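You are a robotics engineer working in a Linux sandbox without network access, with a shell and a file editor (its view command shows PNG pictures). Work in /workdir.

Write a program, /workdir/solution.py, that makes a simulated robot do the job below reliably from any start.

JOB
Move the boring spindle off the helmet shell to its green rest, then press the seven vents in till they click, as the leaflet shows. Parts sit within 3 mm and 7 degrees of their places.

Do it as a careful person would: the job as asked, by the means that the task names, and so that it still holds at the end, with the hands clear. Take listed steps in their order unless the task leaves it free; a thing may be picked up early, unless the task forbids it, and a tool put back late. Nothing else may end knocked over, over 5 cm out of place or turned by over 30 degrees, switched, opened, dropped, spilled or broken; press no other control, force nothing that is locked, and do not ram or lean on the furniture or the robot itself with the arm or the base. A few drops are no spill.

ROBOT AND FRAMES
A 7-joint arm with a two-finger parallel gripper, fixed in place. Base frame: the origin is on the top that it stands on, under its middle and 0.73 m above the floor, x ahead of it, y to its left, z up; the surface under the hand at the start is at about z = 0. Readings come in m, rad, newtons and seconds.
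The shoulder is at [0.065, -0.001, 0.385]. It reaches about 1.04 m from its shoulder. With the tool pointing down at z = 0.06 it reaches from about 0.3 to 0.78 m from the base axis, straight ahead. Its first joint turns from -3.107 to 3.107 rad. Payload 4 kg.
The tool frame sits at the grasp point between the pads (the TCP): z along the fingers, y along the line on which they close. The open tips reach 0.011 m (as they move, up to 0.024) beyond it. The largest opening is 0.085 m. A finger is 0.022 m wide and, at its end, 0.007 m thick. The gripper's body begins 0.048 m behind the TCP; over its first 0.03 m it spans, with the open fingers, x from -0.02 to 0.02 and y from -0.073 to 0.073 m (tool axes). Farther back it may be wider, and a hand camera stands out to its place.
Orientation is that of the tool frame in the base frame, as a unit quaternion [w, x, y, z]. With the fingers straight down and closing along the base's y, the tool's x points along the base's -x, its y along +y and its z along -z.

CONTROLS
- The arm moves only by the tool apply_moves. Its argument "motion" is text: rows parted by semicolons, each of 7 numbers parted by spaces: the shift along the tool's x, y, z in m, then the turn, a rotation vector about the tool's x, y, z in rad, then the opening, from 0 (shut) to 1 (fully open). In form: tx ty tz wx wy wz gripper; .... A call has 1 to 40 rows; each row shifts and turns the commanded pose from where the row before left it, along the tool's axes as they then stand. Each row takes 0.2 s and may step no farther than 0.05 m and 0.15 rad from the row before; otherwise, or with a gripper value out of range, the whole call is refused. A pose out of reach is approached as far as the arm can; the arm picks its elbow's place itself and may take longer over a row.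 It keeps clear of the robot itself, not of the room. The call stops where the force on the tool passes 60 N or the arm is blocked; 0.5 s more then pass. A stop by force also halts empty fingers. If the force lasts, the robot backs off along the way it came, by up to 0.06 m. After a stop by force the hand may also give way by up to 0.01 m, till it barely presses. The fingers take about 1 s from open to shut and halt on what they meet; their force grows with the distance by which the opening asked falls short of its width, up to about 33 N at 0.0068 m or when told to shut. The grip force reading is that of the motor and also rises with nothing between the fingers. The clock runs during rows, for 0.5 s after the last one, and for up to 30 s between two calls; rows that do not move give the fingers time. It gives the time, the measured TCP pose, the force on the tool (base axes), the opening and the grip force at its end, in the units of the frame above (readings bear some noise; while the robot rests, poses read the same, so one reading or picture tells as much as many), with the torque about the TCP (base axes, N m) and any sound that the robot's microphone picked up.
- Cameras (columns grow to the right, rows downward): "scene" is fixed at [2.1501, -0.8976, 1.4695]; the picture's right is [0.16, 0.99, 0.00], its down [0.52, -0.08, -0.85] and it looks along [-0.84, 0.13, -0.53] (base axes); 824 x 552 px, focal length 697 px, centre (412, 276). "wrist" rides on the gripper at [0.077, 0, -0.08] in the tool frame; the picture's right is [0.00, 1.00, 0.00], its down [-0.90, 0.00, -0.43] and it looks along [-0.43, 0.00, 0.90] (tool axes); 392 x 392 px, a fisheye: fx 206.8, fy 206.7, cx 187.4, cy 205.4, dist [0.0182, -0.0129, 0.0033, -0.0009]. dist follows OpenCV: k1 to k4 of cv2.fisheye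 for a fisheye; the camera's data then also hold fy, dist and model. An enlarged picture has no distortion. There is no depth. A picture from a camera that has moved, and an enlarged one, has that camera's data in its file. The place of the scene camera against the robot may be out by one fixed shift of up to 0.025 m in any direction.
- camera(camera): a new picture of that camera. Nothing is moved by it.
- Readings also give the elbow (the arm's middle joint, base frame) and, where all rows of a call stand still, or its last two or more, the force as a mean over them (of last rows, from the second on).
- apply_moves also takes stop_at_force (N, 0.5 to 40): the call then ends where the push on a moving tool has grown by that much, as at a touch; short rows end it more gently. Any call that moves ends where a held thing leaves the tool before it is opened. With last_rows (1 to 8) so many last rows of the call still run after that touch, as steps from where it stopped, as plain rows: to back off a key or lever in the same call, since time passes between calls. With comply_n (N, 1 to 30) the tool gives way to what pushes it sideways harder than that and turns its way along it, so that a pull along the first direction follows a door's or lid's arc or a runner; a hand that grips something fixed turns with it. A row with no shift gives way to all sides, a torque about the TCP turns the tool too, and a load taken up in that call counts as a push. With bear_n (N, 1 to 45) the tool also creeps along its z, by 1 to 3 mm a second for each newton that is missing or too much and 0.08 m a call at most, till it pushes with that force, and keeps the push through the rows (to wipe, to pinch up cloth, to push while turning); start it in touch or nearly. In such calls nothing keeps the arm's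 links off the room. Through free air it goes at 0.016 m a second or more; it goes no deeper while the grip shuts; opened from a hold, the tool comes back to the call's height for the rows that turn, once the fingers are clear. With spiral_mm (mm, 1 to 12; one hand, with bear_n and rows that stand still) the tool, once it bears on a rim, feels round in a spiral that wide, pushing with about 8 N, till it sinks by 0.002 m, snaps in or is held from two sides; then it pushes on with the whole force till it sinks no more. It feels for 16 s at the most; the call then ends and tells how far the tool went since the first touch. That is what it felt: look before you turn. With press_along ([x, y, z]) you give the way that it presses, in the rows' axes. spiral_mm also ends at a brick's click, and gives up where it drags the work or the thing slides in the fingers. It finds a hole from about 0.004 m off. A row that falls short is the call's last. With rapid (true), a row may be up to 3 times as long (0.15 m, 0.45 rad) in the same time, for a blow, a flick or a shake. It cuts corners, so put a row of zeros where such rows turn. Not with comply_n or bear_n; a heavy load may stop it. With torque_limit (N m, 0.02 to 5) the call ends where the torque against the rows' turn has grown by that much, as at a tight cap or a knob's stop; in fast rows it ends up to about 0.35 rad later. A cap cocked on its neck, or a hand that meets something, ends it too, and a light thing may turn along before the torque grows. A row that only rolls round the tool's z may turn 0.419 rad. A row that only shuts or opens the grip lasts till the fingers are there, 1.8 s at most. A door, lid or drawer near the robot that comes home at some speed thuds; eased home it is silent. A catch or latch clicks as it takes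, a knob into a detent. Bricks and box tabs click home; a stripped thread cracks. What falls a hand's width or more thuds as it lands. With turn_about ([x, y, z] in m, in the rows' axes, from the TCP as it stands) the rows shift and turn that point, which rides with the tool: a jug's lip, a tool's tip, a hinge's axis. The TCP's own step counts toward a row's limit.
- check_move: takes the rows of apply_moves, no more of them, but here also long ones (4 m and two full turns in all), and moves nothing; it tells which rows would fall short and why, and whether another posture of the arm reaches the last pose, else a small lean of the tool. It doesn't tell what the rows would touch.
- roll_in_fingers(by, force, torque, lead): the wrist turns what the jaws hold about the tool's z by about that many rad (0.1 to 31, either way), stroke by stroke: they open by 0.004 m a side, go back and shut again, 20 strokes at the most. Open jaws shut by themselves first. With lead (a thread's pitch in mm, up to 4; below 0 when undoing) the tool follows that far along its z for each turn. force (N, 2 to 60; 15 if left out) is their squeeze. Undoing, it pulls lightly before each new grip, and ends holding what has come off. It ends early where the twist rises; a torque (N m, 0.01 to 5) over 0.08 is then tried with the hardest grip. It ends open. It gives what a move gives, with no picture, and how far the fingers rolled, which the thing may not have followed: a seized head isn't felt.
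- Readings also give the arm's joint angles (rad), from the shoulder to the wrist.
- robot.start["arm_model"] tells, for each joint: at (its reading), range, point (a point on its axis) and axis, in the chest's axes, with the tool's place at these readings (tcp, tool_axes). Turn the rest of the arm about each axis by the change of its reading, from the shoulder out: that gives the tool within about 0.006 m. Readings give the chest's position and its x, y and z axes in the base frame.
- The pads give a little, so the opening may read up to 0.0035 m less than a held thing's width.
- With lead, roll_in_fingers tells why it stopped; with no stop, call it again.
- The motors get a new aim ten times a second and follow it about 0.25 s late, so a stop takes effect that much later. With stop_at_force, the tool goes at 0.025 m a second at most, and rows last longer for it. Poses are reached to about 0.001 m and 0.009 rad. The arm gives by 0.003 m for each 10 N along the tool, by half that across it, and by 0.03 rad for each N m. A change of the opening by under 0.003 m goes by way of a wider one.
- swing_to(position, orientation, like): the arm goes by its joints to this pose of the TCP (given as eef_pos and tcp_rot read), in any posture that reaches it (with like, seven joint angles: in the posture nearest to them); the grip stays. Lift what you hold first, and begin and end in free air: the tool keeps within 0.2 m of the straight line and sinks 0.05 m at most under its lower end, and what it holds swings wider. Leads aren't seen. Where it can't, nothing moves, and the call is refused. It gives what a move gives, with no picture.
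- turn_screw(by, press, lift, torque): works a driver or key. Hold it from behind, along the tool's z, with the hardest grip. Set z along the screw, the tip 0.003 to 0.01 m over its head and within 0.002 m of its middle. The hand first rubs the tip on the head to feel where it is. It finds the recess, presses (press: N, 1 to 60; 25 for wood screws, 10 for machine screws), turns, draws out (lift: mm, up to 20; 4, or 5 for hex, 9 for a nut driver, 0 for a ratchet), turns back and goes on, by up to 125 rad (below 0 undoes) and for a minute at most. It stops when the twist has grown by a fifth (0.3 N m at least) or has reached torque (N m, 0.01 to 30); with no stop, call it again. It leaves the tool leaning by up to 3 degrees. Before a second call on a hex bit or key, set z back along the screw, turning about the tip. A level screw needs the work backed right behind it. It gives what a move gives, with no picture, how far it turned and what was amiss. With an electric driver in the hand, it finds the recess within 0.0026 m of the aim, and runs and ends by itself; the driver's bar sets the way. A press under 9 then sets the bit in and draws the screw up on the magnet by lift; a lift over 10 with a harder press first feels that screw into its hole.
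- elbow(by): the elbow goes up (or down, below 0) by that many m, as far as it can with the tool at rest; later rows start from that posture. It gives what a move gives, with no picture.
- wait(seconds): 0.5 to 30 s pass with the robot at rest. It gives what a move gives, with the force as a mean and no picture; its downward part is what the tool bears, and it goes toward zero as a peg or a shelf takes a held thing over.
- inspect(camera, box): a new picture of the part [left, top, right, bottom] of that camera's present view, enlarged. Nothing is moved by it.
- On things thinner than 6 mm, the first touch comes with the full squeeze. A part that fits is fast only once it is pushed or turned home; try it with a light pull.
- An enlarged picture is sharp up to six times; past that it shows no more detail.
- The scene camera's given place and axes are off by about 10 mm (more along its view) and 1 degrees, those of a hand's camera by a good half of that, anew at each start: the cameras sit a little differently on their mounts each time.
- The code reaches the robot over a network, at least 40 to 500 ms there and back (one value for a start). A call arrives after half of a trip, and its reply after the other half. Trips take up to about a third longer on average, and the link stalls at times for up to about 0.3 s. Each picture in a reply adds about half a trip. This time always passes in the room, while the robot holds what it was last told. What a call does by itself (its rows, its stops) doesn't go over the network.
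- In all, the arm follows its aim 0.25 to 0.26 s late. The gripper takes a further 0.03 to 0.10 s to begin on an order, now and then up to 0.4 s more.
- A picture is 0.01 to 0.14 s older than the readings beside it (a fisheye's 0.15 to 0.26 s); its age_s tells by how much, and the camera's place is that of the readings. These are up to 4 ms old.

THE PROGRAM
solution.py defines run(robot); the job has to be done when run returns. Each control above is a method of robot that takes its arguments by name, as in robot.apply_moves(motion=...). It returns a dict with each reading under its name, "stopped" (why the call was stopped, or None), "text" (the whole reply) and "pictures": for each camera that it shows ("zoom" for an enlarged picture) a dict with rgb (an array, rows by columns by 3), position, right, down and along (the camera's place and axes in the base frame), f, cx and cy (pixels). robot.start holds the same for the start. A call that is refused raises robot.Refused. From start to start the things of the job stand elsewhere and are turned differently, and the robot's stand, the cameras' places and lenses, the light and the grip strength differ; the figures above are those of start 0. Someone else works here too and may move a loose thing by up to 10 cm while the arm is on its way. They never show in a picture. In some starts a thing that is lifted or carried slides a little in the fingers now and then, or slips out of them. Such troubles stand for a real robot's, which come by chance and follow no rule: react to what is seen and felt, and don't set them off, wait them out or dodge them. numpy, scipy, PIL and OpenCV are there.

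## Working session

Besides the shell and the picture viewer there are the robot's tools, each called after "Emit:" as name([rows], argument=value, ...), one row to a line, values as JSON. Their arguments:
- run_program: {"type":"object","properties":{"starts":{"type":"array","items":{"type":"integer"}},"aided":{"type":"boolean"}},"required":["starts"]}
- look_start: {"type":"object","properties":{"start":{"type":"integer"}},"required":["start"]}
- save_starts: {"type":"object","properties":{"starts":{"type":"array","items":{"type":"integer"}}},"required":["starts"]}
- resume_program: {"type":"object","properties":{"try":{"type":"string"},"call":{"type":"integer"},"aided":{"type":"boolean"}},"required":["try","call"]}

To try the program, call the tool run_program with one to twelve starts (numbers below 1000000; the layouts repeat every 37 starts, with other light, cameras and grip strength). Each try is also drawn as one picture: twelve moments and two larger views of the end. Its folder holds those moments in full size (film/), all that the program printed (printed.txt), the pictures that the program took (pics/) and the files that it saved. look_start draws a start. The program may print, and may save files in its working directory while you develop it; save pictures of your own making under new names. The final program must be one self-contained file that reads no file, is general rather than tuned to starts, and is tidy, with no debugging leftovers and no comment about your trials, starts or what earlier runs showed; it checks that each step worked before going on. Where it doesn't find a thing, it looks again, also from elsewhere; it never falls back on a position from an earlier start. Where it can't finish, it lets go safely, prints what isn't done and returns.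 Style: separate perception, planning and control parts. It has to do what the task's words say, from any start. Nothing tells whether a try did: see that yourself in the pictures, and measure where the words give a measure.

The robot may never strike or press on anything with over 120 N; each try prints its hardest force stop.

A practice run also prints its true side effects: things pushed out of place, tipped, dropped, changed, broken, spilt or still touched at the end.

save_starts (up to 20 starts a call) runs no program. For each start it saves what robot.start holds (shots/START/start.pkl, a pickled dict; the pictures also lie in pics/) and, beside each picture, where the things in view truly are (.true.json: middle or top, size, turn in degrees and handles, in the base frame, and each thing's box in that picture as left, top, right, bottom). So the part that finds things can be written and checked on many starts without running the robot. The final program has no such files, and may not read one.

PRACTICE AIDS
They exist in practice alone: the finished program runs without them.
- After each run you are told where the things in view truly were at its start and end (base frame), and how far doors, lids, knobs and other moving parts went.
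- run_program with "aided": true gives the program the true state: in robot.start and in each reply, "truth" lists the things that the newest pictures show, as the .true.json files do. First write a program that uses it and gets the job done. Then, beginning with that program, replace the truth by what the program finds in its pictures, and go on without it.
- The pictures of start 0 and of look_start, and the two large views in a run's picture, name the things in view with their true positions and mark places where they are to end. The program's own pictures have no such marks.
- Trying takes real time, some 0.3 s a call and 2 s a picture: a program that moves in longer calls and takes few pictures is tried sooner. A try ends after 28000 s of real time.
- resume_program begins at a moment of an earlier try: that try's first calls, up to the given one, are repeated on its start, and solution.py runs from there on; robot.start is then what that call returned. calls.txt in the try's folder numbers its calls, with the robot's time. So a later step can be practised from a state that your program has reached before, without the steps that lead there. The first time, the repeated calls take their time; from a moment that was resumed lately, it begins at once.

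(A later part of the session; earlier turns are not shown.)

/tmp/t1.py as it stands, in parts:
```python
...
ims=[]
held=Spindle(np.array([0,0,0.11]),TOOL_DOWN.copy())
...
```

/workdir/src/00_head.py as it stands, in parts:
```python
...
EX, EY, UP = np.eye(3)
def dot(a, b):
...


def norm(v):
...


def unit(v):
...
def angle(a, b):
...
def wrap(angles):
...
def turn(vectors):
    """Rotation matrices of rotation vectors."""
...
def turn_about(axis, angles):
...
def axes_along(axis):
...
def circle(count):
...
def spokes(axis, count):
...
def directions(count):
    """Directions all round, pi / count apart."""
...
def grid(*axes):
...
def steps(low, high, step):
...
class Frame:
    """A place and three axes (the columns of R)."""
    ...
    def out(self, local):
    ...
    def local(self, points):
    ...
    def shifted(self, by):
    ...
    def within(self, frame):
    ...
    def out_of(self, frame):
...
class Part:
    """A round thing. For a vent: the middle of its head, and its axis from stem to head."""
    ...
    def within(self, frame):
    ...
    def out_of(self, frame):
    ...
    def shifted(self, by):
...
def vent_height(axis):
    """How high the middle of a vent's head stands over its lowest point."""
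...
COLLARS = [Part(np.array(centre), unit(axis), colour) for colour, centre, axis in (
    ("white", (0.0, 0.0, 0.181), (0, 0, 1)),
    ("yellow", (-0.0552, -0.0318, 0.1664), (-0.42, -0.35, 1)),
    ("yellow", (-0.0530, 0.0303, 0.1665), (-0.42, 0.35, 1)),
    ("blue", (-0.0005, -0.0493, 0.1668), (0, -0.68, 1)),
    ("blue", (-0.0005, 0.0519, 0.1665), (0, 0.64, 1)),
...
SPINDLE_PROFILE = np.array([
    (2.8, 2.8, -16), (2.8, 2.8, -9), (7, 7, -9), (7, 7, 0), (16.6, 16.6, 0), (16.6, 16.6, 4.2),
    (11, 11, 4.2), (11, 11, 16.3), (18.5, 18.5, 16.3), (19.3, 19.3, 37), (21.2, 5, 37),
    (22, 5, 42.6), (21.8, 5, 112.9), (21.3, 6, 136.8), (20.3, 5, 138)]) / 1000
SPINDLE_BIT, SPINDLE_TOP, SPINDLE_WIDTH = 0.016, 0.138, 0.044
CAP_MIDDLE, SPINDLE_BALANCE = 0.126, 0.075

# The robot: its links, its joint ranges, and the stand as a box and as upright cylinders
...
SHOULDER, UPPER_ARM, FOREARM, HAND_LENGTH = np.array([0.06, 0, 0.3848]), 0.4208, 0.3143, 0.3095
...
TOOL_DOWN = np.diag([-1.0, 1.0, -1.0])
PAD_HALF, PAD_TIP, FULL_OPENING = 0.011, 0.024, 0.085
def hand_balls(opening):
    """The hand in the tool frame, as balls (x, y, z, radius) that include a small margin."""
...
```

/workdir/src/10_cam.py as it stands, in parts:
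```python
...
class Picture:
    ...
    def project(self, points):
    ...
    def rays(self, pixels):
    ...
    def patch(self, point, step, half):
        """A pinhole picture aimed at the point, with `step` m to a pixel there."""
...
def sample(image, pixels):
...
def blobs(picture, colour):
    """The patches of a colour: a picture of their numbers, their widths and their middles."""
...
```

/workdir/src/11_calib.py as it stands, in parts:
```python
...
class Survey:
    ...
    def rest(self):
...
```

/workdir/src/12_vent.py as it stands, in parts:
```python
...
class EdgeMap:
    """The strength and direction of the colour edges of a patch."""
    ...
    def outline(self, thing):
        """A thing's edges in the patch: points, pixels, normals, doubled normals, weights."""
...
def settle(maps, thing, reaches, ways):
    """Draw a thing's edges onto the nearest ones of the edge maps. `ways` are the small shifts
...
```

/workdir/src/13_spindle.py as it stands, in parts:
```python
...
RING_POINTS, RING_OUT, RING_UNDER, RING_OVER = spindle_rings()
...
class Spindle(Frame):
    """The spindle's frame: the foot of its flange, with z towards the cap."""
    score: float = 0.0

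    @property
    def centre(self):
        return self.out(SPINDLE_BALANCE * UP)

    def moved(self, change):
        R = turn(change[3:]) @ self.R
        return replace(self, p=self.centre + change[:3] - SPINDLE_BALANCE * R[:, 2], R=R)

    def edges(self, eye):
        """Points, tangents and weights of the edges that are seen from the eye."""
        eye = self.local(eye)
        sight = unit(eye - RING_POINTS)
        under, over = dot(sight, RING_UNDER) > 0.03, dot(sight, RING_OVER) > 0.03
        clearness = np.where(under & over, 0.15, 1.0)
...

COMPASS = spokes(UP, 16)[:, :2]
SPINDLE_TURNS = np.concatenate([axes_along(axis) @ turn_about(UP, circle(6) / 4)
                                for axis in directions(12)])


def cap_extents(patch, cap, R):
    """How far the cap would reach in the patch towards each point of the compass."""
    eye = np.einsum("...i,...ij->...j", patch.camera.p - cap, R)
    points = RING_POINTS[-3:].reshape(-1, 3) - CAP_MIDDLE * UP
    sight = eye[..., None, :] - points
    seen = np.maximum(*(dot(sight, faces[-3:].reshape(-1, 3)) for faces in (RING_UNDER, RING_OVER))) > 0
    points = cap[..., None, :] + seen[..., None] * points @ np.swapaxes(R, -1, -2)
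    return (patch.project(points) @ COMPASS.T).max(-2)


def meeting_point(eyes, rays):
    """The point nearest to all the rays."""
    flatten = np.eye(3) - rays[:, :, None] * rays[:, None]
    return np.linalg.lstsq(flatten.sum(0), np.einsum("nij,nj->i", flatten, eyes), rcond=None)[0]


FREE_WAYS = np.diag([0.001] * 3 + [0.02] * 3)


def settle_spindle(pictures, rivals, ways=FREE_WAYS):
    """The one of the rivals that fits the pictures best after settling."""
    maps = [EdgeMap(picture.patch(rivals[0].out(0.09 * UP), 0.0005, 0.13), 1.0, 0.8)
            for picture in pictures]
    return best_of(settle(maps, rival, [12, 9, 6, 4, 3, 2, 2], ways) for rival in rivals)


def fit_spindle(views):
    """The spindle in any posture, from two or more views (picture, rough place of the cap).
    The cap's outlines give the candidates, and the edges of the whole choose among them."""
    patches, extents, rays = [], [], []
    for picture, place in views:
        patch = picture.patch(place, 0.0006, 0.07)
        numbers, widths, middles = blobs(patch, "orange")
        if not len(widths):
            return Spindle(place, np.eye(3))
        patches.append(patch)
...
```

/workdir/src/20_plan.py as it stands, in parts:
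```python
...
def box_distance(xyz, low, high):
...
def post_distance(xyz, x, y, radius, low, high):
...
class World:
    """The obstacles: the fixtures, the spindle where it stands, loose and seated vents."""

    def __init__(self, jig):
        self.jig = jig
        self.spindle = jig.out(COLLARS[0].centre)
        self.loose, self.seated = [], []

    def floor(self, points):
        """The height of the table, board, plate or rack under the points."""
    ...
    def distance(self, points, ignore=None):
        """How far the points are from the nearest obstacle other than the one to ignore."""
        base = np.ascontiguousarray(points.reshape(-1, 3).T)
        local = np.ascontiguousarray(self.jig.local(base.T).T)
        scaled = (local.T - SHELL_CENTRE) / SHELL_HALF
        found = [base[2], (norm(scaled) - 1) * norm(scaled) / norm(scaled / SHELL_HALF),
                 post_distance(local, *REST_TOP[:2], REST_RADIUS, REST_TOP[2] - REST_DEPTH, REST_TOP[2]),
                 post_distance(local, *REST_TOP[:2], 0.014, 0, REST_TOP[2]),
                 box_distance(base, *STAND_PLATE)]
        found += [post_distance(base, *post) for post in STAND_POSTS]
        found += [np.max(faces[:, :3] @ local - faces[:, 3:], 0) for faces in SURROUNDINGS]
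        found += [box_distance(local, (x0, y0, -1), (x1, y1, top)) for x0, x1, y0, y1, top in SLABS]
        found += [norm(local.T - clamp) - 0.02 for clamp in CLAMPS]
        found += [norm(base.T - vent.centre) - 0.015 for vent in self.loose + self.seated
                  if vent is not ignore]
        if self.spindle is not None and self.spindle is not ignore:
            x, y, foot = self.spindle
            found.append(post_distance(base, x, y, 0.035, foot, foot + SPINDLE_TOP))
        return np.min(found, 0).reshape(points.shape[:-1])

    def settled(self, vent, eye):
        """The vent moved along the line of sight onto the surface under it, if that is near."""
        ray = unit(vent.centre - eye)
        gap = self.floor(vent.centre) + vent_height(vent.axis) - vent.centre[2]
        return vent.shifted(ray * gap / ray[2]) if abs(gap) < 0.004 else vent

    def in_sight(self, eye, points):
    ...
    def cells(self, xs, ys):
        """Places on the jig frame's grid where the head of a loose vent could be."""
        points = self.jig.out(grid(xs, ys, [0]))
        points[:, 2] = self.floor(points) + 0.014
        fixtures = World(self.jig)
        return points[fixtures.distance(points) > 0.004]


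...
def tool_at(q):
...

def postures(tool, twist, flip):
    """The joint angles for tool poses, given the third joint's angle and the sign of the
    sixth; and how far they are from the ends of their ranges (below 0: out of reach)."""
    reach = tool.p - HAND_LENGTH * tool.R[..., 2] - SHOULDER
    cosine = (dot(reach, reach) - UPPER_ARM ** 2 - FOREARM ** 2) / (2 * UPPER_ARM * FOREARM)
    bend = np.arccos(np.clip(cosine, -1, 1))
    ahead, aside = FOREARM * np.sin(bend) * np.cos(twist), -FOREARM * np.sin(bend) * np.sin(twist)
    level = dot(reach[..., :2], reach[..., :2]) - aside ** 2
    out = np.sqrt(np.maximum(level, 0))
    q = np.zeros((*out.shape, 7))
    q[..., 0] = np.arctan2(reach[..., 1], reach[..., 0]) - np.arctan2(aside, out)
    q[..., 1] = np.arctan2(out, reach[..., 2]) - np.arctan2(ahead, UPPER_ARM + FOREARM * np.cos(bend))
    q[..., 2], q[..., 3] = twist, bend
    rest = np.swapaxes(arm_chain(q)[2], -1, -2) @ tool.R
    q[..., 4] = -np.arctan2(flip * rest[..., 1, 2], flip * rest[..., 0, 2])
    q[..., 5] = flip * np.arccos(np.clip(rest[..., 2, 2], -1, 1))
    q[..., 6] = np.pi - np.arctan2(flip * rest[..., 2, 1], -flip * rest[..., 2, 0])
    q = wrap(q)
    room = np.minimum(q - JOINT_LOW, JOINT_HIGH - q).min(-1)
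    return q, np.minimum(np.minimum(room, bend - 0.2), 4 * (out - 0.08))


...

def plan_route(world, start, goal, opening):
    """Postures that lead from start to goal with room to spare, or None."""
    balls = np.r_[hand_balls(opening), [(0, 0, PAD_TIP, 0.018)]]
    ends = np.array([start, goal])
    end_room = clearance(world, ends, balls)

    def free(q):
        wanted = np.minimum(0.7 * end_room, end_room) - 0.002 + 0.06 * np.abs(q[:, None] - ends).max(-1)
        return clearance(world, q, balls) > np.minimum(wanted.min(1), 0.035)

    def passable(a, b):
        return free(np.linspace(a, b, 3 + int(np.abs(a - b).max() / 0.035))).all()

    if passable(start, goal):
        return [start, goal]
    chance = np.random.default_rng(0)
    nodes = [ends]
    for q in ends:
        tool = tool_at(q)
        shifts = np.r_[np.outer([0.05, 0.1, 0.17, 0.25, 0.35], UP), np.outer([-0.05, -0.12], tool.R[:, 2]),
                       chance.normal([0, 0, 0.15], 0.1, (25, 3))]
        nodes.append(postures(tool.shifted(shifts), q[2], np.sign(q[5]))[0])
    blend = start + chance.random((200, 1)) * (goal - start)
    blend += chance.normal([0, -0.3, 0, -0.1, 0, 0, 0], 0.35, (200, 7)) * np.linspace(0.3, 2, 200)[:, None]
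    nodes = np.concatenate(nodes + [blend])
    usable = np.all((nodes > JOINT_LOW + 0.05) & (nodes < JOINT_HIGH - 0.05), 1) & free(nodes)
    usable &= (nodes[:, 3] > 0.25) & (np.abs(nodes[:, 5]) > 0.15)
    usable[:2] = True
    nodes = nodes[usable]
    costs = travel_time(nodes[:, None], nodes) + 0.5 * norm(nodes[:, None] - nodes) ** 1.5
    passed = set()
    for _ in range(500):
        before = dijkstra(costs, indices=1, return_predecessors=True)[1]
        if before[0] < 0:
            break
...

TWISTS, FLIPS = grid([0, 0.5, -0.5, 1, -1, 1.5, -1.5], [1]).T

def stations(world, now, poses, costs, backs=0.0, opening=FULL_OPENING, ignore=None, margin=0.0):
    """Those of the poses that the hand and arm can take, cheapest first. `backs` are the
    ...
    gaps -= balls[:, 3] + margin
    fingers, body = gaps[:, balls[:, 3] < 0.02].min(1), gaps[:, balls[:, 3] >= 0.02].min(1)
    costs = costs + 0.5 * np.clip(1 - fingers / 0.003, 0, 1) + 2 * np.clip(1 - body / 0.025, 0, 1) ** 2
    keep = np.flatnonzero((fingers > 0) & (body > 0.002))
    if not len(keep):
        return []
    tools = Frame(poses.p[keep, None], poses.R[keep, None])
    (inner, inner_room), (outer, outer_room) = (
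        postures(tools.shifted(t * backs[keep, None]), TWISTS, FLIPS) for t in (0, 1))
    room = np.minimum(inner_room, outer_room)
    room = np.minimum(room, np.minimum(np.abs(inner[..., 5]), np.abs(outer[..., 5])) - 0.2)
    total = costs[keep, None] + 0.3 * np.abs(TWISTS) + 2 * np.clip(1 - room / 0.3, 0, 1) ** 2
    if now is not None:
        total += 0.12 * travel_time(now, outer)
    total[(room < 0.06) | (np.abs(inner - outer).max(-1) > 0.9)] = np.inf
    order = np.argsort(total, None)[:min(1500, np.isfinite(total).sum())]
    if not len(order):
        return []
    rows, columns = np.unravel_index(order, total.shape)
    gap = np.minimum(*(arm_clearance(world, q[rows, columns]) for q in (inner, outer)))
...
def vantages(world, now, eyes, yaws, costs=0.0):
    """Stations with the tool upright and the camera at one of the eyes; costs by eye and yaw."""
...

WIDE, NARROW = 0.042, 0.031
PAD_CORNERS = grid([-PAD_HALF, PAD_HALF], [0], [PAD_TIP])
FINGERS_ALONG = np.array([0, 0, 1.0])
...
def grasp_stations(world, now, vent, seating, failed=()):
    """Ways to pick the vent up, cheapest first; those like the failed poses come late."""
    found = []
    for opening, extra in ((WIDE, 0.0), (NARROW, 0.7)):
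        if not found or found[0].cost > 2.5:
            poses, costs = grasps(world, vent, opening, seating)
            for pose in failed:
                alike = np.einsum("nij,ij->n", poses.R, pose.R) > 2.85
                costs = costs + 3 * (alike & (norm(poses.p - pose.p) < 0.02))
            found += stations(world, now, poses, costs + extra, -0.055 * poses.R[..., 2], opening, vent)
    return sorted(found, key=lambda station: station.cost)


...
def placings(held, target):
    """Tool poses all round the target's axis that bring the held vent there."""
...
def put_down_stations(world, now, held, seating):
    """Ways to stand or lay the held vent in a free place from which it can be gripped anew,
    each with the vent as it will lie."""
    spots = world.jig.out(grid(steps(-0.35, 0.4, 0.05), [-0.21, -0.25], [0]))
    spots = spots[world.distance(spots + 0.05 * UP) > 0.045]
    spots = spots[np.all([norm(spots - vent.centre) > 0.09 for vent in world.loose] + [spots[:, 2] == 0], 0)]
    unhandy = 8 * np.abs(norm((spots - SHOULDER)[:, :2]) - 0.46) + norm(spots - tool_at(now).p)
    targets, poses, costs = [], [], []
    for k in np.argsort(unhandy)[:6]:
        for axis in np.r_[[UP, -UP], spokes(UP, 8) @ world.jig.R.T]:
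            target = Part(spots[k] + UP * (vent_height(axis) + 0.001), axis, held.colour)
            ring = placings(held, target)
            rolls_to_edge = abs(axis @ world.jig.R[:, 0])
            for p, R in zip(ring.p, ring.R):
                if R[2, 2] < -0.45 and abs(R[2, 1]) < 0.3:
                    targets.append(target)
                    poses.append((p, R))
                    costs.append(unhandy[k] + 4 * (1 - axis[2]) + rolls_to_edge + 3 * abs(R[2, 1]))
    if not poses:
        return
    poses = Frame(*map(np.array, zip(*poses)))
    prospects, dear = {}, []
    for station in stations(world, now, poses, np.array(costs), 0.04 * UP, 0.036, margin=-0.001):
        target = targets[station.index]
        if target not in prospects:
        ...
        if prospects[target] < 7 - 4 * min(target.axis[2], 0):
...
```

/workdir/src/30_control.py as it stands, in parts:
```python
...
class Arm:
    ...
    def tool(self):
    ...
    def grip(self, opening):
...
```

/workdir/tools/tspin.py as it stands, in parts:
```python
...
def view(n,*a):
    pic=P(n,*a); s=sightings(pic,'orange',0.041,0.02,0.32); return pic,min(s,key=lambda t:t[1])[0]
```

View /workdir/view/a.png

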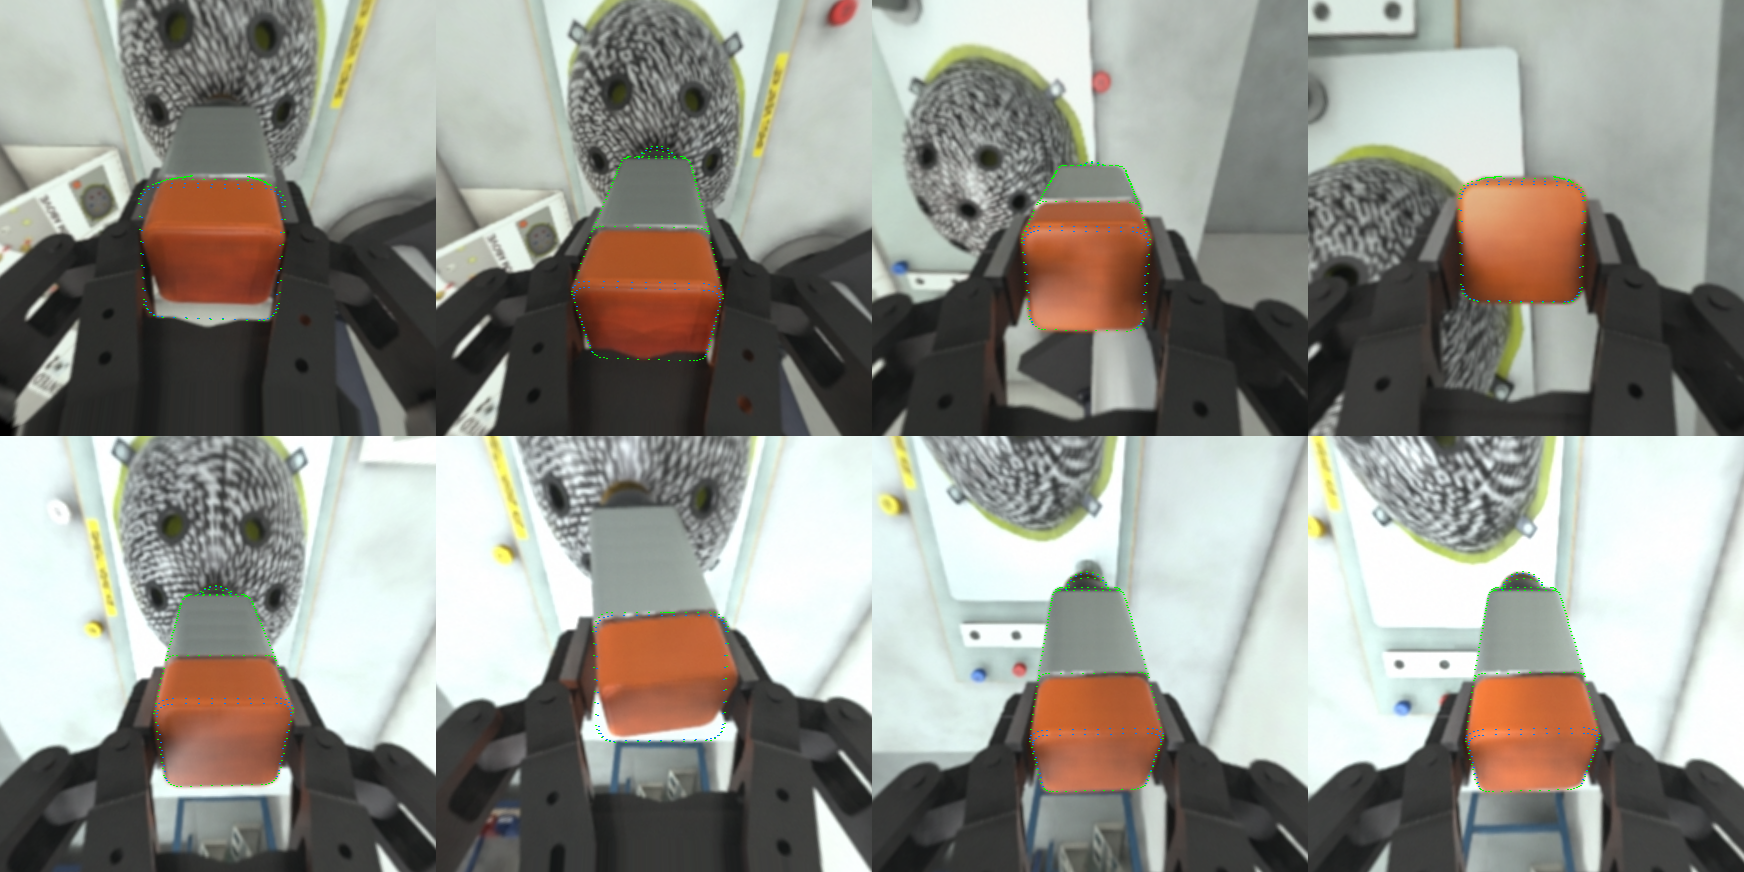

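```bash
cd /workdir && python - <<'E'
p='src/13_spindle.py'; s=open(p).read()
s=s[:s.index("COMPASS = ")]+'''COMPASS = spokes(UP, 16)[:, :2]
SPINDLE_TURNS = np.concatenate([axes_along(axis) @ turn_about(UP, circle(6) / 4)
                                for axis in directions(12)])


class CapView:
    """A picture of the spindle near a point: its edges, and the outline of its orange cap."""

    def __init__(self, picture, point):
        self.patch = picture.patch(point, 0.0005, 0.17)
        self.edges = EdgeMap(self.patch, 1.0, 0.8)
        numbers, widths, middles = blobs(self.patch, "orange")
        self.shows_cap = len(widths) > 0 and widths.max() > 20
        if self.shows_cap:
            k = np.argmax(widths - 0.2 * norm(middles - self.patch.middle))
            self.extents = (np.argwhere(numbers == k)[:, ::-1] @ COMPASS.T).max(0) + 0.5
            self.ray = self.patch.rays(middles[k])

    def misses(self, cap, R):
        """By how many pixels a cap at that place, turned so, would reach past the one seen,
        towards each point of the compass."""
        points = RING_POINTS[-3:].reshape(-1, 3) - CAP_MIDDLE * UP
        sight = np.einsum("...i,...ij->...j", self.patch.camera.p - cap, R)[..., None, :] - points
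        facing = [dot(sight, faces[-3:].reshape(-1, 3)) > 0 for faces in (RING_UNDER, RING_OVER)]
        points = cap[..., None, :] + np.any(facing, 0)[..., None] * points @ np.swapaxes(R, -1, -2)
        return (self.patch.project(points) @ COMPASS.T).max(-2) - self.extents

    def misfit(self, cap, R):
        return np.minimum(np.abs(self.misses(cap, R)), 20).mean(-1) / 25 if self.shows_cap else 0.0


def settle_spindle(views, rivals):
    """The one of the rivals that fits the views best after settling."""
    settled = [settle([view.edges for view in views], rival, [12, 9, 6, 4, 3, 2, 2],
                      np.diag([0.001] * 3 + [0.02] * 3)) for rival in rivals]
    return max(settled, key=lambda s: s.score - np.mean([view.misfit(s.cap, s.R) for view in views]))


def meeting_point(eyes, rays):
    """The point nearest to all the rays."""
    flatten = np.eye(3) - rays[:, :, None] * rays[:, None]
    return np.linalg.lstsq(flatten.sum(0), np.einsum("nij,nj->i", flatten, eyes), rcond=None)[0]


def fit_spindle(views):
    """The spindle in any posture, from two or more views of its cap. The cap's outlines give
    the candidates, and the edges of the whole choose among them."""
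    def misses(cap, R):
        return np.stack([view.misses(cap, R) for view in views], -2)

    def under(cap, R):
        return Spindle(cap - CAP_MIDDLE * R[:, 2], R)

    cap = meeting_point(np.array([view.patch.camera.p for view in views]),
                        np.array([view.ray for view in views]))
    unshifted = misses(cap, SPINDLE_TURNS) @ (np.eye(16) - COMPASS @ COMPASS.T / 8)
    rivals = []
    for R in SPINDLE_TURNS[np.argsort(np.abs(unshifted).sum((1, 2)))[:60]]:
        if len(rivals) < 6 and all(angle(R[:, 2], other.R[:, 2]) > 0.4 for other in rivals):
            x = least_squares(lambda x: misses(cap + x[:3], turn(x[3:]) @ R).ravel(), np.zeros(6),
                              loss="soft_l1", x_scale=[0.001] * 3 + [0.05] * 3, max_nfev=20).x
            rivals.append(under(cap + x[:3], turn(x[3:]) @ R))
    best = settle_spindle(views, rivals)
    swung = turn(0.2 * spokes(best.R[:, 2], 6)) @ best.R
    return settle_spindle(views, [best] + [under(best.cap, R) for R in swung])


def spindle_in_hand(picture, tool, held):
    """How the spindle sits in the fingers (tool frame), having slid or swung from `held`."""
    x, z, swing = grid(steps(-0.03, 0.03, 0.003), steps(-0.009, 0.03, 0.003), steps(-0.8, 0.8, 0.08)).T
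    swings = turn_about(EY, swing)
    places, turns = tool.out(swings @ held.p + np.c_[x, 0 * x, z]), tool.R @ swings @ held.R
    expected = held.out_of(tool)
    view = CapView(picture, expected.out(0.11 * UP))
    coarse = EdgeMap(view.patch, 1.5, 4.0)
    points, _, _, doubled, weights = coarse.outline(expected)
    pixels = view.patch.project(places[:, None] + expected.local(points) @ np.swapaxes(turns, 1, 2))
    merit = sum(sample(coarse.direction[..., k], pixels) * doubled[:, k] for k in (0, 1)) @ weights
    merit -= 0.3 * view.misfit(places + CAP_MIDDLE * turns[..., 2], turns)
    rivals = [expected]
    for k in np.argsort(-merit)[:40]:
        if len(rivals) < 7 and all(norm(places[k] - other.p) > 0.008 for other in rivals[1:]):
            rivals.append(Spindle(places[k], turns[k]))
    return settle_spindle([view], rivals).within(tool)
'''
s=s.replace('''    def moved(self, change):
        R = turn''','''    @property
    def cap(self):
        return self.out(CAP_MIDDLE * UP)

    def moved(self, change):
        R = turn''')
open(p,'w').write(s)
E
sed -i 's/return pic,min(s,key=lambda t:t\[1\])\[0\]/return CapView(pic,min(s,key=lambda t:t[1])[0])/' tools/tspin.py
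python /tmp/t1.py
```

```text
(27, 31) [0.452  0.0094 0.2408] [0.0016 0.0099 1.    ] [-0.0059  0.008   1.    ] 0.66 3.3
(84, 88) [ 0.2987 -0.323   0.0202] [-0.9281 -0.3714  0.0283] [-0.0621  0.9977  0.0283] 0.36 3.4
(93, 97) [ 0.2972 -0.3188  0.0218] [-0.9045 -0.4264  0.0064] [0.0535 0.9985 0.0064] 0.66 3.1
(101, 104) [ 0.297  -0.3201  0.0218] [-0.9026 -0.4302  0.0157] [0.0502 0.9986 0.0157] 0.7 3.2
(84, 104) [ 0.2977 -0.3197  0.0218] [-0.9015 -0.4328  0.0002] [0.0601 0.9982 0.0002] 0.68 3.2
(88, 93) [ 0.2974 -0.3194  0.0218] [-0.9018 -0.4319  0.0107] [0.0013 0.9999 0.0107] 0.65 3.4
[  0.5609   0.7653 109.7523] [-0.8077 -0.027 ] centre [0.4518 0.0082 0.2415] tilt 0.8 0.52 2.2
[ 0.6409 -0.127  99.8142] [-0.4103  0.1895] centre [0.4526 0.0085 0.2422] tilt 0.4 0.53 2.2
[-27.3283  -1.2719 132.8871] [9.8996 0.7384] centre [ 0.3419 -0.2181  0.2769] tilt 9.6 0.63 2.0
[-57.9562   1.3514 124.745 ] [26.5293 -0.5302] centre [ 0.3586 -0.2364  0.1437] tilt 3.1 0.81 2.0
34 [  1.1668  -1.3067 119.8805] [-0.0906  0.7249] centre [0.3638 0.3271 0.2424] tilt 0.4 0.52 2.1
49 [ 25.0629 -14.9824 115.9672] [-12.4616   7.6697] centre [0.3781 0.3376 0.2444] tilt 15.4 0.57 1.9
54 [ 23.8813  -2.3265 121.3438] [-11.8225   1.3635] centre [0.5434 0.4105 0.2805] tilt 11.9 0.72 1.6
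58 [ 23.5139  -2.3788 121.5   ] [-11.6631   1.4332] centre [0.5373 0.4118 0.2378] tilt 16.9 0.76 1.5
```

View /workdir/view/a.png

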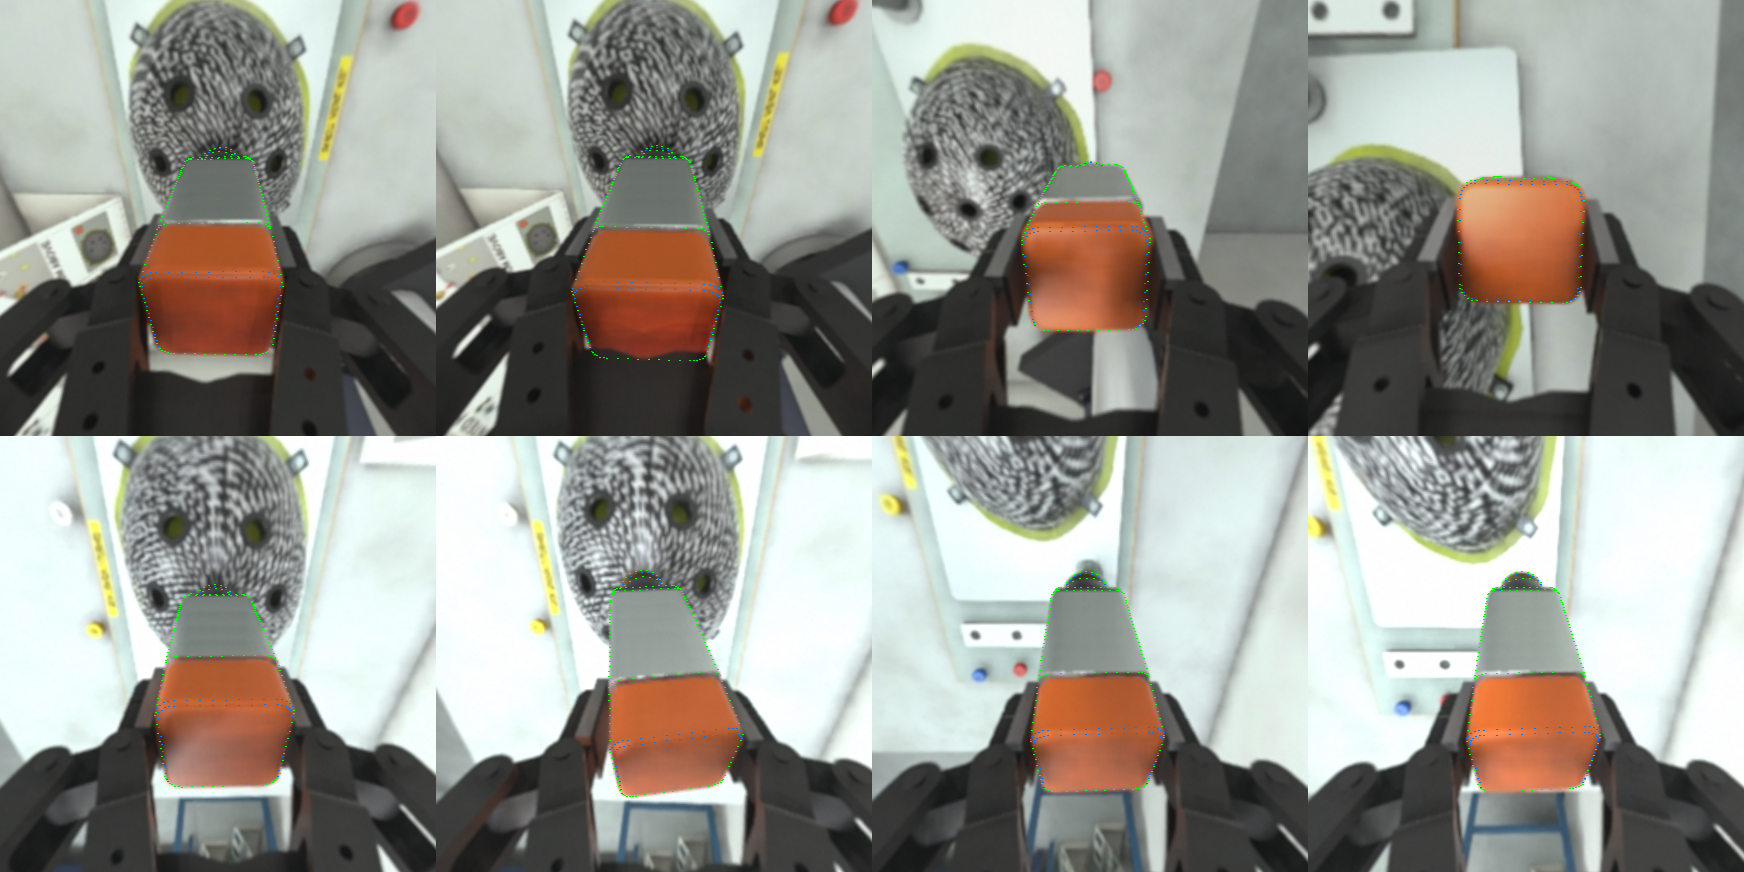

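```bash
cd /workdir && cat > /tmp/t3.py <<'E'
exec(open('tools/load.py').read())
def thick(local):
    half,radius=(np.interp(local[...,2],SPINDLE_PROFILE[:,2],c) for c in SPINDLE_PROFILE.T[:2])
    over=np.maximum(np.abs(local[...,0])-(half-radius),0)
    return np.where((over<radius)&(local[...,2]>-0.016)&(local[...,2]<0.138),half-radius+np.sqrt(np.maximum(radius**2-over**2,0)),0)
pad=grid(steps(-.01,.01,.002),[0],steps(-.015,.020,.002))
kn=grid(steps(-.02,.02,.002),[0],steps(-.046,-.028,.001))
palm=np.r_[grid(steps(-.024,.024,.002),[0],steps(-.07,-.046,.002)),grid(steps(-.045,.1,.003),[0],steps(-.15,-.065,.003))]
for a in (0,15,30,45,60,75,90,105,120,135,150,165,180):
    out=[]
    for h in (0.015,0.02,0.025,0.03,0.05,0.06,0.075,0.09,0.105,0.111,0.115,0.12,0.125):
        for d in (0,0.004,0.007,0.01,0.013):
            R=turn(EY*np.radians(-a))@TOOL_DOWN; f=Frame(np.array([0,0,d])-h*R[:,2],R)
            t=thick(f.local(pad)); w=t.max(); cover=(t>w-0.001).mean()
            k=thick(f.local(kn)); ok=np.all((k==0)|(k<w-0.002-0.45*(-kn[:,2]-0.028))) and thick(f.local(palm)).max()==0
            if ok and cover>0.15: out.append(f'h{h*1000:.0f}/d{d*1000:.0f}:{cover:.2f}'); break
    print(a,' '.join(out))
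E
python /tmp/t3.py
```

```text
0 h105/d7:1.00 h111/d0:1.00 h115/d0:1.00 h120/d0:1.00 h125/d0:0.89
15 h105/d10:1.00 h111/d4:1.00 h115/d0:1.00 h120/d0:1.00 h125/d0:0.91
30 h105/d10:0.98 h111/d7:0.99 h115/d4:1.00 h120/d0:0.99 h125/d0:0.93
45 h105/d10:0.94 h111/d4:0.99 h115/d4:0.99 h120/d0:0.99 h125/d0:0.94
60 h25/d13:0.15 h30/d10:0.30 h50/d10:0.90 h60/d10:0.90 h75/d10:0.90 h90/d7:0.95 h105/d7:0.95 h111/d4:0.99 h115/d0:0.98 h120/d0:0.98 h125/d0:0.94
75 h20/d4:0.20 h30/d0:0.15 h50/d0:0.97 h60/d0:0.98 h75/d0:0.98 h90/d0:0.98 h105/d0:0.98 h111/d0:0.98 h115/d0:0.98 h120/d0:0.97 h125/d0:0.96
90 h15/d0:0.15 h20/d0:0.19 h25/d0:0.25 h30/d0:0.18 h50/d0:1.00 h60/d0:1.00 h75/d0:1.00 h90/d0:1.00 h105/d0:1.00 h111/d0:1.00 h115/d0:0.99 h120/d0:0.98 h125/d0:0.97
105 h20/d0:0.20 h25/d10:0.25 h30/d0:0.19 h50/d0:0.98 h60/d0:0.98 h75/d0:0.98 h90/d0:0.98 h105/d0:0.98 h111/d0:0.98 h115/d0:0.98 h120/d0:0.98 h125/d0:0.94
120 h15/d0:0.16 h20/d4:0.21 h25/d13:0.22 h30/d0:0.23 h50/d0:0.96 h60/d4:0.99 h75/d10:0.90 h90/d10:0.90 h105/d10:0.90 h111/d10:0.90 h115/d10:0.90 h120/d10:0.90 h125/d10:0.89
135 h15/d0:0.20 h20/d7:0.22 h25/d13:0.23 h30/d0:0.27 h50/d4:0.89 h60/d4:0.99 h75/d13:0.92
150 h15/d0:0.21 h20/d7:0.22 h25/d0:0.17 h30/d0:0.33 h50/d10:0.70
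165 h15/d0:0.24 h20/d7:0.22 h25/d0:0.21 h30/d0:0.35
180 h15/d0:0.23 h20/d4:0.24 h25/d0:0.22 h30/d4:0.28
```

```bash
cd /workdir && python - <<'E'
p='src/20_plan.py'; s=open(p).read()
s=s.replace('''        self.spindle = jig.out(COLLARS[0].centre)
''','''        self.spindle = Spindle(jig.out(COLLARS[0].centre), jig.R)
''')
s=s.replace('''            x, y, foot = self.spindle
            found.append(post_distance(base, x, y, 0.035, foot, foot + SPINDLE_TOP))
''','''            found.append(box_distance(self.spindle.local(base.T).T, *SPINDLE_BOX))
''')
s=s.replace('''        """The vent moved along the line of sight onto the surface under it, if that is near."""
        ray = unit(vent.centre - eye)
        gap = self.floor(vent.centre) + vent_height(vent.axis) - vent.centre[2]
        return vent.shifted(ray * gap / ray[2]) if abs(gap) < 0.004 else vent
''','''        """The vent moved along the line of sight onto the surface under it, unless it is
        clearly propped up higher."""
        ray = vent.centre - eye
        gap = vent.centre[2] - vent_height(vent.axis) - self.floor(vent.centre)
        return vent.shifted(-ray * gap / ray[2]) if gap < 0.03 * norm(ray) else vent
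''')
s=s.replace('''        fixtures = World(self.jig)
        return points[fixtures.distance(points) > 0.004]''','''        return points[World(self.jig).distance(points) > 0.004]''')
# one wrist posture only
s=s.replace('''def postures(tool, twist, flip):
    """The joint angles for tool poses, given the third joint's angle and the sign of the
    sixth; and how far they are from the ends of their ranges (below 0: out of reach)."""''','''def postures(tool, twist):
    """The joint angles for tool poses, given the third joint's angle and with the sixth bent
    forward; and how far they are from the ends of their ranges (below 0: out of reach)."""''')
s=s.replace('''    q[..., 4] = -np.arctan2(flip * rest[..., 1, 2], flip * rest[..., 0, 2])
    q[..., 5] = flip * np.arccos(np.clip(rest[..., 2, 2], -1, 1))
    q[..., 6] = np.pi - np.arctan2(flip * rest[..., 2, 1], -flip * rest[..., 2, 0])''','''    q[..., 4] = -np.arctan2(rest[..., 1, 2], rest[..., 0, 2])
    q[..., 5] = np.arccos(np.clip(rest[..., 2, 2], -1, 1))
    q[..., 6] = np.pi - np.arctan2(rest[..., 2, 1], -rest[..., 2, 0])''')
s=s.replace('''    return q, np.minimum(np.minimum(room, bend - 0.2), 4 * (out - 0.08))''','''    return q, np.min([room, bend - 0.2, q[..., 5] - 0.2, 4 * (out - 0.08)], 0)''')
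s=s.replace("postures(tool.shifted(shifts), q[2], np.sign(q[5]))[0]","postures(tool.shifted(shifts), q[2])[0]")
s=s.replace("(np.abs(nodes[:, 5]) > 0.15)","(nodes[:, 5] > 0.15)")
s=s.replace("TWISTS, FLIPS = grid([0, 0.5, -0.5, 1, -1, 1.5, -1.5], [1]).T","TWISTS = steps(-1.5, 1.5, 0.5)")
s=s.replace("backs[keep, None]), TWISTS, FLIPS) for t in (0, 1))","backs[keep, None]), TWISTS) for t in (0, 1))")
s=s.replace('''    room = np.minimum(room, np.minimum(np.abs(inner[..., 5]), np.abs(outer[..., 5])) - 0.2)
''','')
s=s.replace('''def plan_route(world, start, goal, opening):
    """Postures that lead from start to goal with room to spare, or None."""
    balls = np.r_[hand_balls(opening), [(0, 0, PAD_TIP, 0.018)]]
''','''def plan_route(world, start, goal, balls, chance):
    """Postures that lead the hand's balls from start to goal with room to spare, or None."""
''')
s=s.replace('''    chance = np.random.default_rng(0)
''','')
s=s.replace('''WIDE, NARROW = 0.042, 0.031
''','''def vantages_round(world, now, point, height, radius, used):
    """Vantages that look at a point from some height over it, from sides other than the used ones."""
    bearings, yaws = circle(12), circle(12)
    eyes = point + height * UP + radius * np.c_[np.cos(bearings), np.sin(bearings), 0 * bearings]
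    costs = 3 * wrap(bearings[:, None] - yaws - np.pi) ** 2
    for eye in used:
        costs += 6 * np.exp(-(norm(eyes - eye) / (1.2 * radius)) ** 2)[:, None]
    hidden = [not World(world.jig, None).in_sight(eye, point[None] + 0.01 * UP)[0] for eye in eyes]
    return vantages(world, now, eyes, yaws, costs + 3 * np.array(hidden)[:, None])


def spindle_balls(spindle):
    heights, radii = np.array([(-11, 6), (2, 17), (24, 22), (52, 29), (76, 29), (100, 29), (121, 29)]).T
    return np.c_[spindle.out(np.outer(heights, UP) / 1000), radii / 1000]


def spindle_holds():
    """Ways for the spindle to sit in the fingers (tool frame) and how poor each is. The table
    gives the fingers' lean in degrees, and in mm the grip's height and how far it stops short."""
    table = [(0, 112, 0, 0), (20, 117, 0, 0.4), (40, 121, 0, 0.8), (135, 55, 6, 1.5)]
    table += [(lean, height, short, 1) for height in (55, 75, 95, 110)
              for lean, short in ((60, 11), (75, 7), (90, 7), (105, 7), (120, 11))]
    table += [(lean, 18, 4, 3) for lean in (150, 165, 180)]
    holds = []
    for lean, height, short, cost in table:
        for side in (-1, 1) if lean % 180 else (1,):
            R = turn(EY * np.radians(side * lean)) @ TOOL_DOWN
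            cap_hidden = side * lean > 30
            holds.append((Spindle((short * UP - height * R[:, 2]) / 1000, R), cost + 1.5 * cap_hidden))
    return holds


def tool_holding(held, spindle):
    """The tool poses at which a spindle that is held so has the given poses."""
    R = spindle.R @ held.R.T
    return Frame(spindle.p - R @ held.p, R)


def rest_stations(world, now, held, rest):
    """Ways to stand the held spindle on its rest, rather square to the jig and not turned."""
    yaws = circle(24)
    poses = tool_holding(held, Frame(rest, turn_about(UP, yaws) @ world.jig.R))
    costs = np.abs(np.sin(2 * yaws))
    if now is not None:
        costs += 0.3 * (3 - np.einsum("nij,ij->n", poses.R, tool_at(now).R))
    return stations(world, now, poses, costs, (SPINDLE_BIT + 0.03) * UP, ignore=world.spindle)


def resting_costs(world, rest):
    """The spindle's holds, each made dearer by how awkward it is to stand it on its rest so."""
    holds = []
    for held, cost in spindle_holds():
        found = rest_stations(world, None, held, rest)
        holds.append((held, cost + (found[min(2, len(found) - 1)].cost if found else 15)))
    return holds


def spindle_stations(world, now, spindle, holds, failed=()):
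    """Ways to pick the spindle up, cheapest first; those like the failed poses come late."""
    faces = Frame(spindle.p, spindle.R @ turn_about(UP, circle(4)))
    tools = [tool_holding(held, faces) for held, _ in holds]
    poses = Frame(np.concatenate([tool.p for tool in tools]), np.concatenate([tool.R for tool in tools]))
    costs = np.repeat([cost for _, cost in holds], 4) + 50 * norm((poses.p - spindle.centre)[:, :2])
    costs += 2 * np.abs(poses.R[:, 2, 1]) + repeats(poses, failed)
    found = []
    for opening, extra in ((FULL_OPENING, 0), (0.058, 1)):
        found += stations(world, now, poses, costs + extra, -0.07 * poses.R[..., 2], opening, spindle)
    return sorted(found, key=lambda station: station.cost)


def repeats(poses, failed):
    """An extra cost for poses that are like the failed ones."""
    return sum(3 * ((np.einsum("nij,ij->n", poses.R, pose.R) > 2.85) & (norm(poses.p - pose.p) < 0.02))
               for pose in failed)


def free_spots(world, now, room):
    """Places on the table with that much room round them, the handiest first, with costs."""
    spots = world.jig.out(grid(steps(-0.35, 0.4, 0.05), [-0.21, -0.25], [0]))
    spots = spots[world.distance(spots + 0.05 * UP) > 0.045]
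    for vent in world.loose:
        spots = spots[norm(spots - vent.centre) > room]
    unhandy = 8 * np.abs(norm((spots - SHOULDER)[:, :2]) - 0.46) + norm(spots - tool_at(now).p)
    return [(spots[k], unhandy[k]) for k in np.argsort(unhandy)[:6]]


def lay_down_stations(world, now, held, holds):
    """Ways to lay the held spindle down, or stand it on its cap, for a new grip."""
    lying = turn(EY * np.pi / 2) @ turn_about(UP, circle(4))
    targets, costs = [], []
    for spot, unhandy in free_spots(world, now, 0.11):
        for R in turn_about(UP, circle(8)) @ world.jig.R:
            targets += [Spindle(spot + UP * SPINDLE_WIDTH / 2 - SPINDLE_BALANCE * face[:, 2], face)
                        for face in R @ lying]
            targets.append(Spindle(spot + UP * SPINDLE_TOP, R @ TOOL_DOWN))
            costs += [unhandy + 3 * abs(R[:, 0] @ world.jig.R[:, 1])] * 4 + [unhandy + 5]
    if not targets:
        return
    poses = tool_holding(held, Frame(*map(np.array, zip(*((t.p, t.R) for t in targets)))))
    found = stations(world, now, poses, np.array(costs), 0.06 * UP, 0.062, margin=-0.002)
    dear = []
    for station in found:
        next_grips = spindle_stations(world, station.posture, targets[station.index], holds)
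        if next_grips and next_grips[0].cost < 14:
            yield station
        else:
            dear.append(station)
    yield from dear


WIDE, NARROW = 0.042, 0.031
''')
s=s.replace('''    def __init__(self, jig):
        self.jig = jig
        self.spindle = Spindle(jig.out(COLLARS[0].centre), jig.R)
''','''    def __init__(self, jig, spindle=None):
        self.jig, self.spindle = jig, spindle
''').replace("World(world.jig, None)","World(world.jig)")
s=s.replace('''            for pose in failed:
                alike = np.einsum("nij,ij->n", poses.R, pose.R) > 2.85
                costs = costs + 3 * (alike & (norm(poses.p - pose.p) < 0.02))
            found += stations(world, now, poses, costs + extra, -0.055 * poses.R[..., 2], opening, vent)''','''            found += stations(world, now, poses, costs + extra + repeats(poses, failed),
                              -0.055 * poses.R[..., 2], opening, vent)''')
old=s[s.index("    spots = world.jig.out(grid(steps(-0.35, 0.4, 0.05), [-0.21, -0.25], [0]))\n    spots = spots[world.distance(spots + 0.05 * UP) > 0.045]\n    spots = spots[np.all"):s.index("    if not poses:\n")]
s=s.replace(old,'''    targets, poses, costs = [], [], []
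    for spot, unhandy in free_spots(world, now, 0.09):
        for axis in np.r_[[UP, -UP], spokes(UP, 8) @ world.jig.R.T]:
            target = Part(spot + UP * (vent_height(axis) + 0.001), axis, held.colour)
            ring = placings(held, target)
            rolls_to_edge = abs(axis @ world.jig.R[:, 0])
            for p, R in zip(ring.p, ring.R):
                if R[2, 2] < -0.45 and abs(R[2, 1]) < 0.3:
                    targets.append(target)
                    poses.append((p, R))
                    costs.append(unhandy + 4 * (1 - axis[2]) + rolls_to_edge + 3 * abs(R[2, 1]))
''')
open(p,'w').write(s)
p='src/00_head.py'; s=open(p).read()
s=s.replace('''CAP_MIDDLE, SPINDLE_BALANCE = 0.126, 0.075
''','''SPINDLE_BOX = np.array([(-0.024, -0.024, -SPINDLE_BIT), (0.024, 0.024, SPINDLE_TOP)])
CAP_MIDDLE, SPINDLE_BALANCE = 0.126, 0.075
''')
open(p,'w').write(s)
E
cat tools/tplan.py
```

```text
exec(open('/workdir/tools/load.py').read())
def truth_vents(s):
    J,V=truth(s); out=[]
    for x in V:
        t=np.radians(x['tilt']); a=np.radians(x['yaw'])
        ax=np.array([np.sin(t)*np.cos(a),np.sin(t)*np.sin(a),np.cos(t)])
        out.append(Part(np.array(x['centre'])+ax*0.0045,ax,x['name'].split()[0]))
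    return J,out
if __name__=='__main__':
  for s in map(int,sys.argv[1:]) if len(sys.argv)>1 else range(37):
    J,V=truth_vents(s); w=World(J); w.spindle=J.out(REST_TOP); w.loose=list(V)
    d=pickle.load(open(f'shots/{s}/start.pkl','rb')); qm=np.array(d['joint angles'])
    T=Frame(np.array(d['eef_pos']),Rotation.from_quat(np.roll(d['tcp_rot'],-1)).as_matrix())
    q=posture_at(T,qm); assert np.abs(q-qm).max()<0.08,(q,qm)
    t0=time.time(); o=f'{s:2d}'; tt=0
    def go(st):
        global q,tt
        r=plan_route(w,q,st.posture,WIDE); q=st.posture
        if r is None: return 'NOROUTE'
        t=sum(travel_time(a,b) for a,b in zip(r,r[1:])); tt+=t
        return f'{len(r)-1}'
    for c in COLLARS:
        vs=[v for v in w.loose if v.colour==c.colour]
        if not vs: o+=' | -'; continue
        v=vs[0]; o+=f' | {v.colour[0]}{np.degrees(angle(v.axis,UP)):.0f}'
        seat=c.shifted(c.axis*HEAD_HALF).out_of(J); sc=seating_costs(w,seat)
        for _ in range(4):
            st=grasp_stations(w,q,v,sc)
            if not st: o+=' NOGRASP'; w.loose.remove(v); break
            st=st[0]; held=v.within(st.pose); o+=f' c{st.cost:.1f} f{np.degrees(np.arctan2(held.axis[0],-held.axis[2])):.0f}{"n" if st.opening<WIDE else ""} r'+go(st); w.loose.remove(v)
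            if insertable(held):
                seat=c.shifted(c.axis*HEAD_HALF).out_of(J); ss=seat_stations(w,q,held,seat)
                o+=(','+go(ss[0]) if ss else ' NOSEAT'); w.seated.append(seat); break
            p=next(put_down_stations(w,q,held,sc),None)
            if p is None: o+=' NOPUT'; break
            o+=','+go(p[0])+' put'; v=p[1]; w.loose.append(v)
    print(o,f' [{time.time()-t0:.0f}s, travel {tt:.0f}]',flush=True)
```

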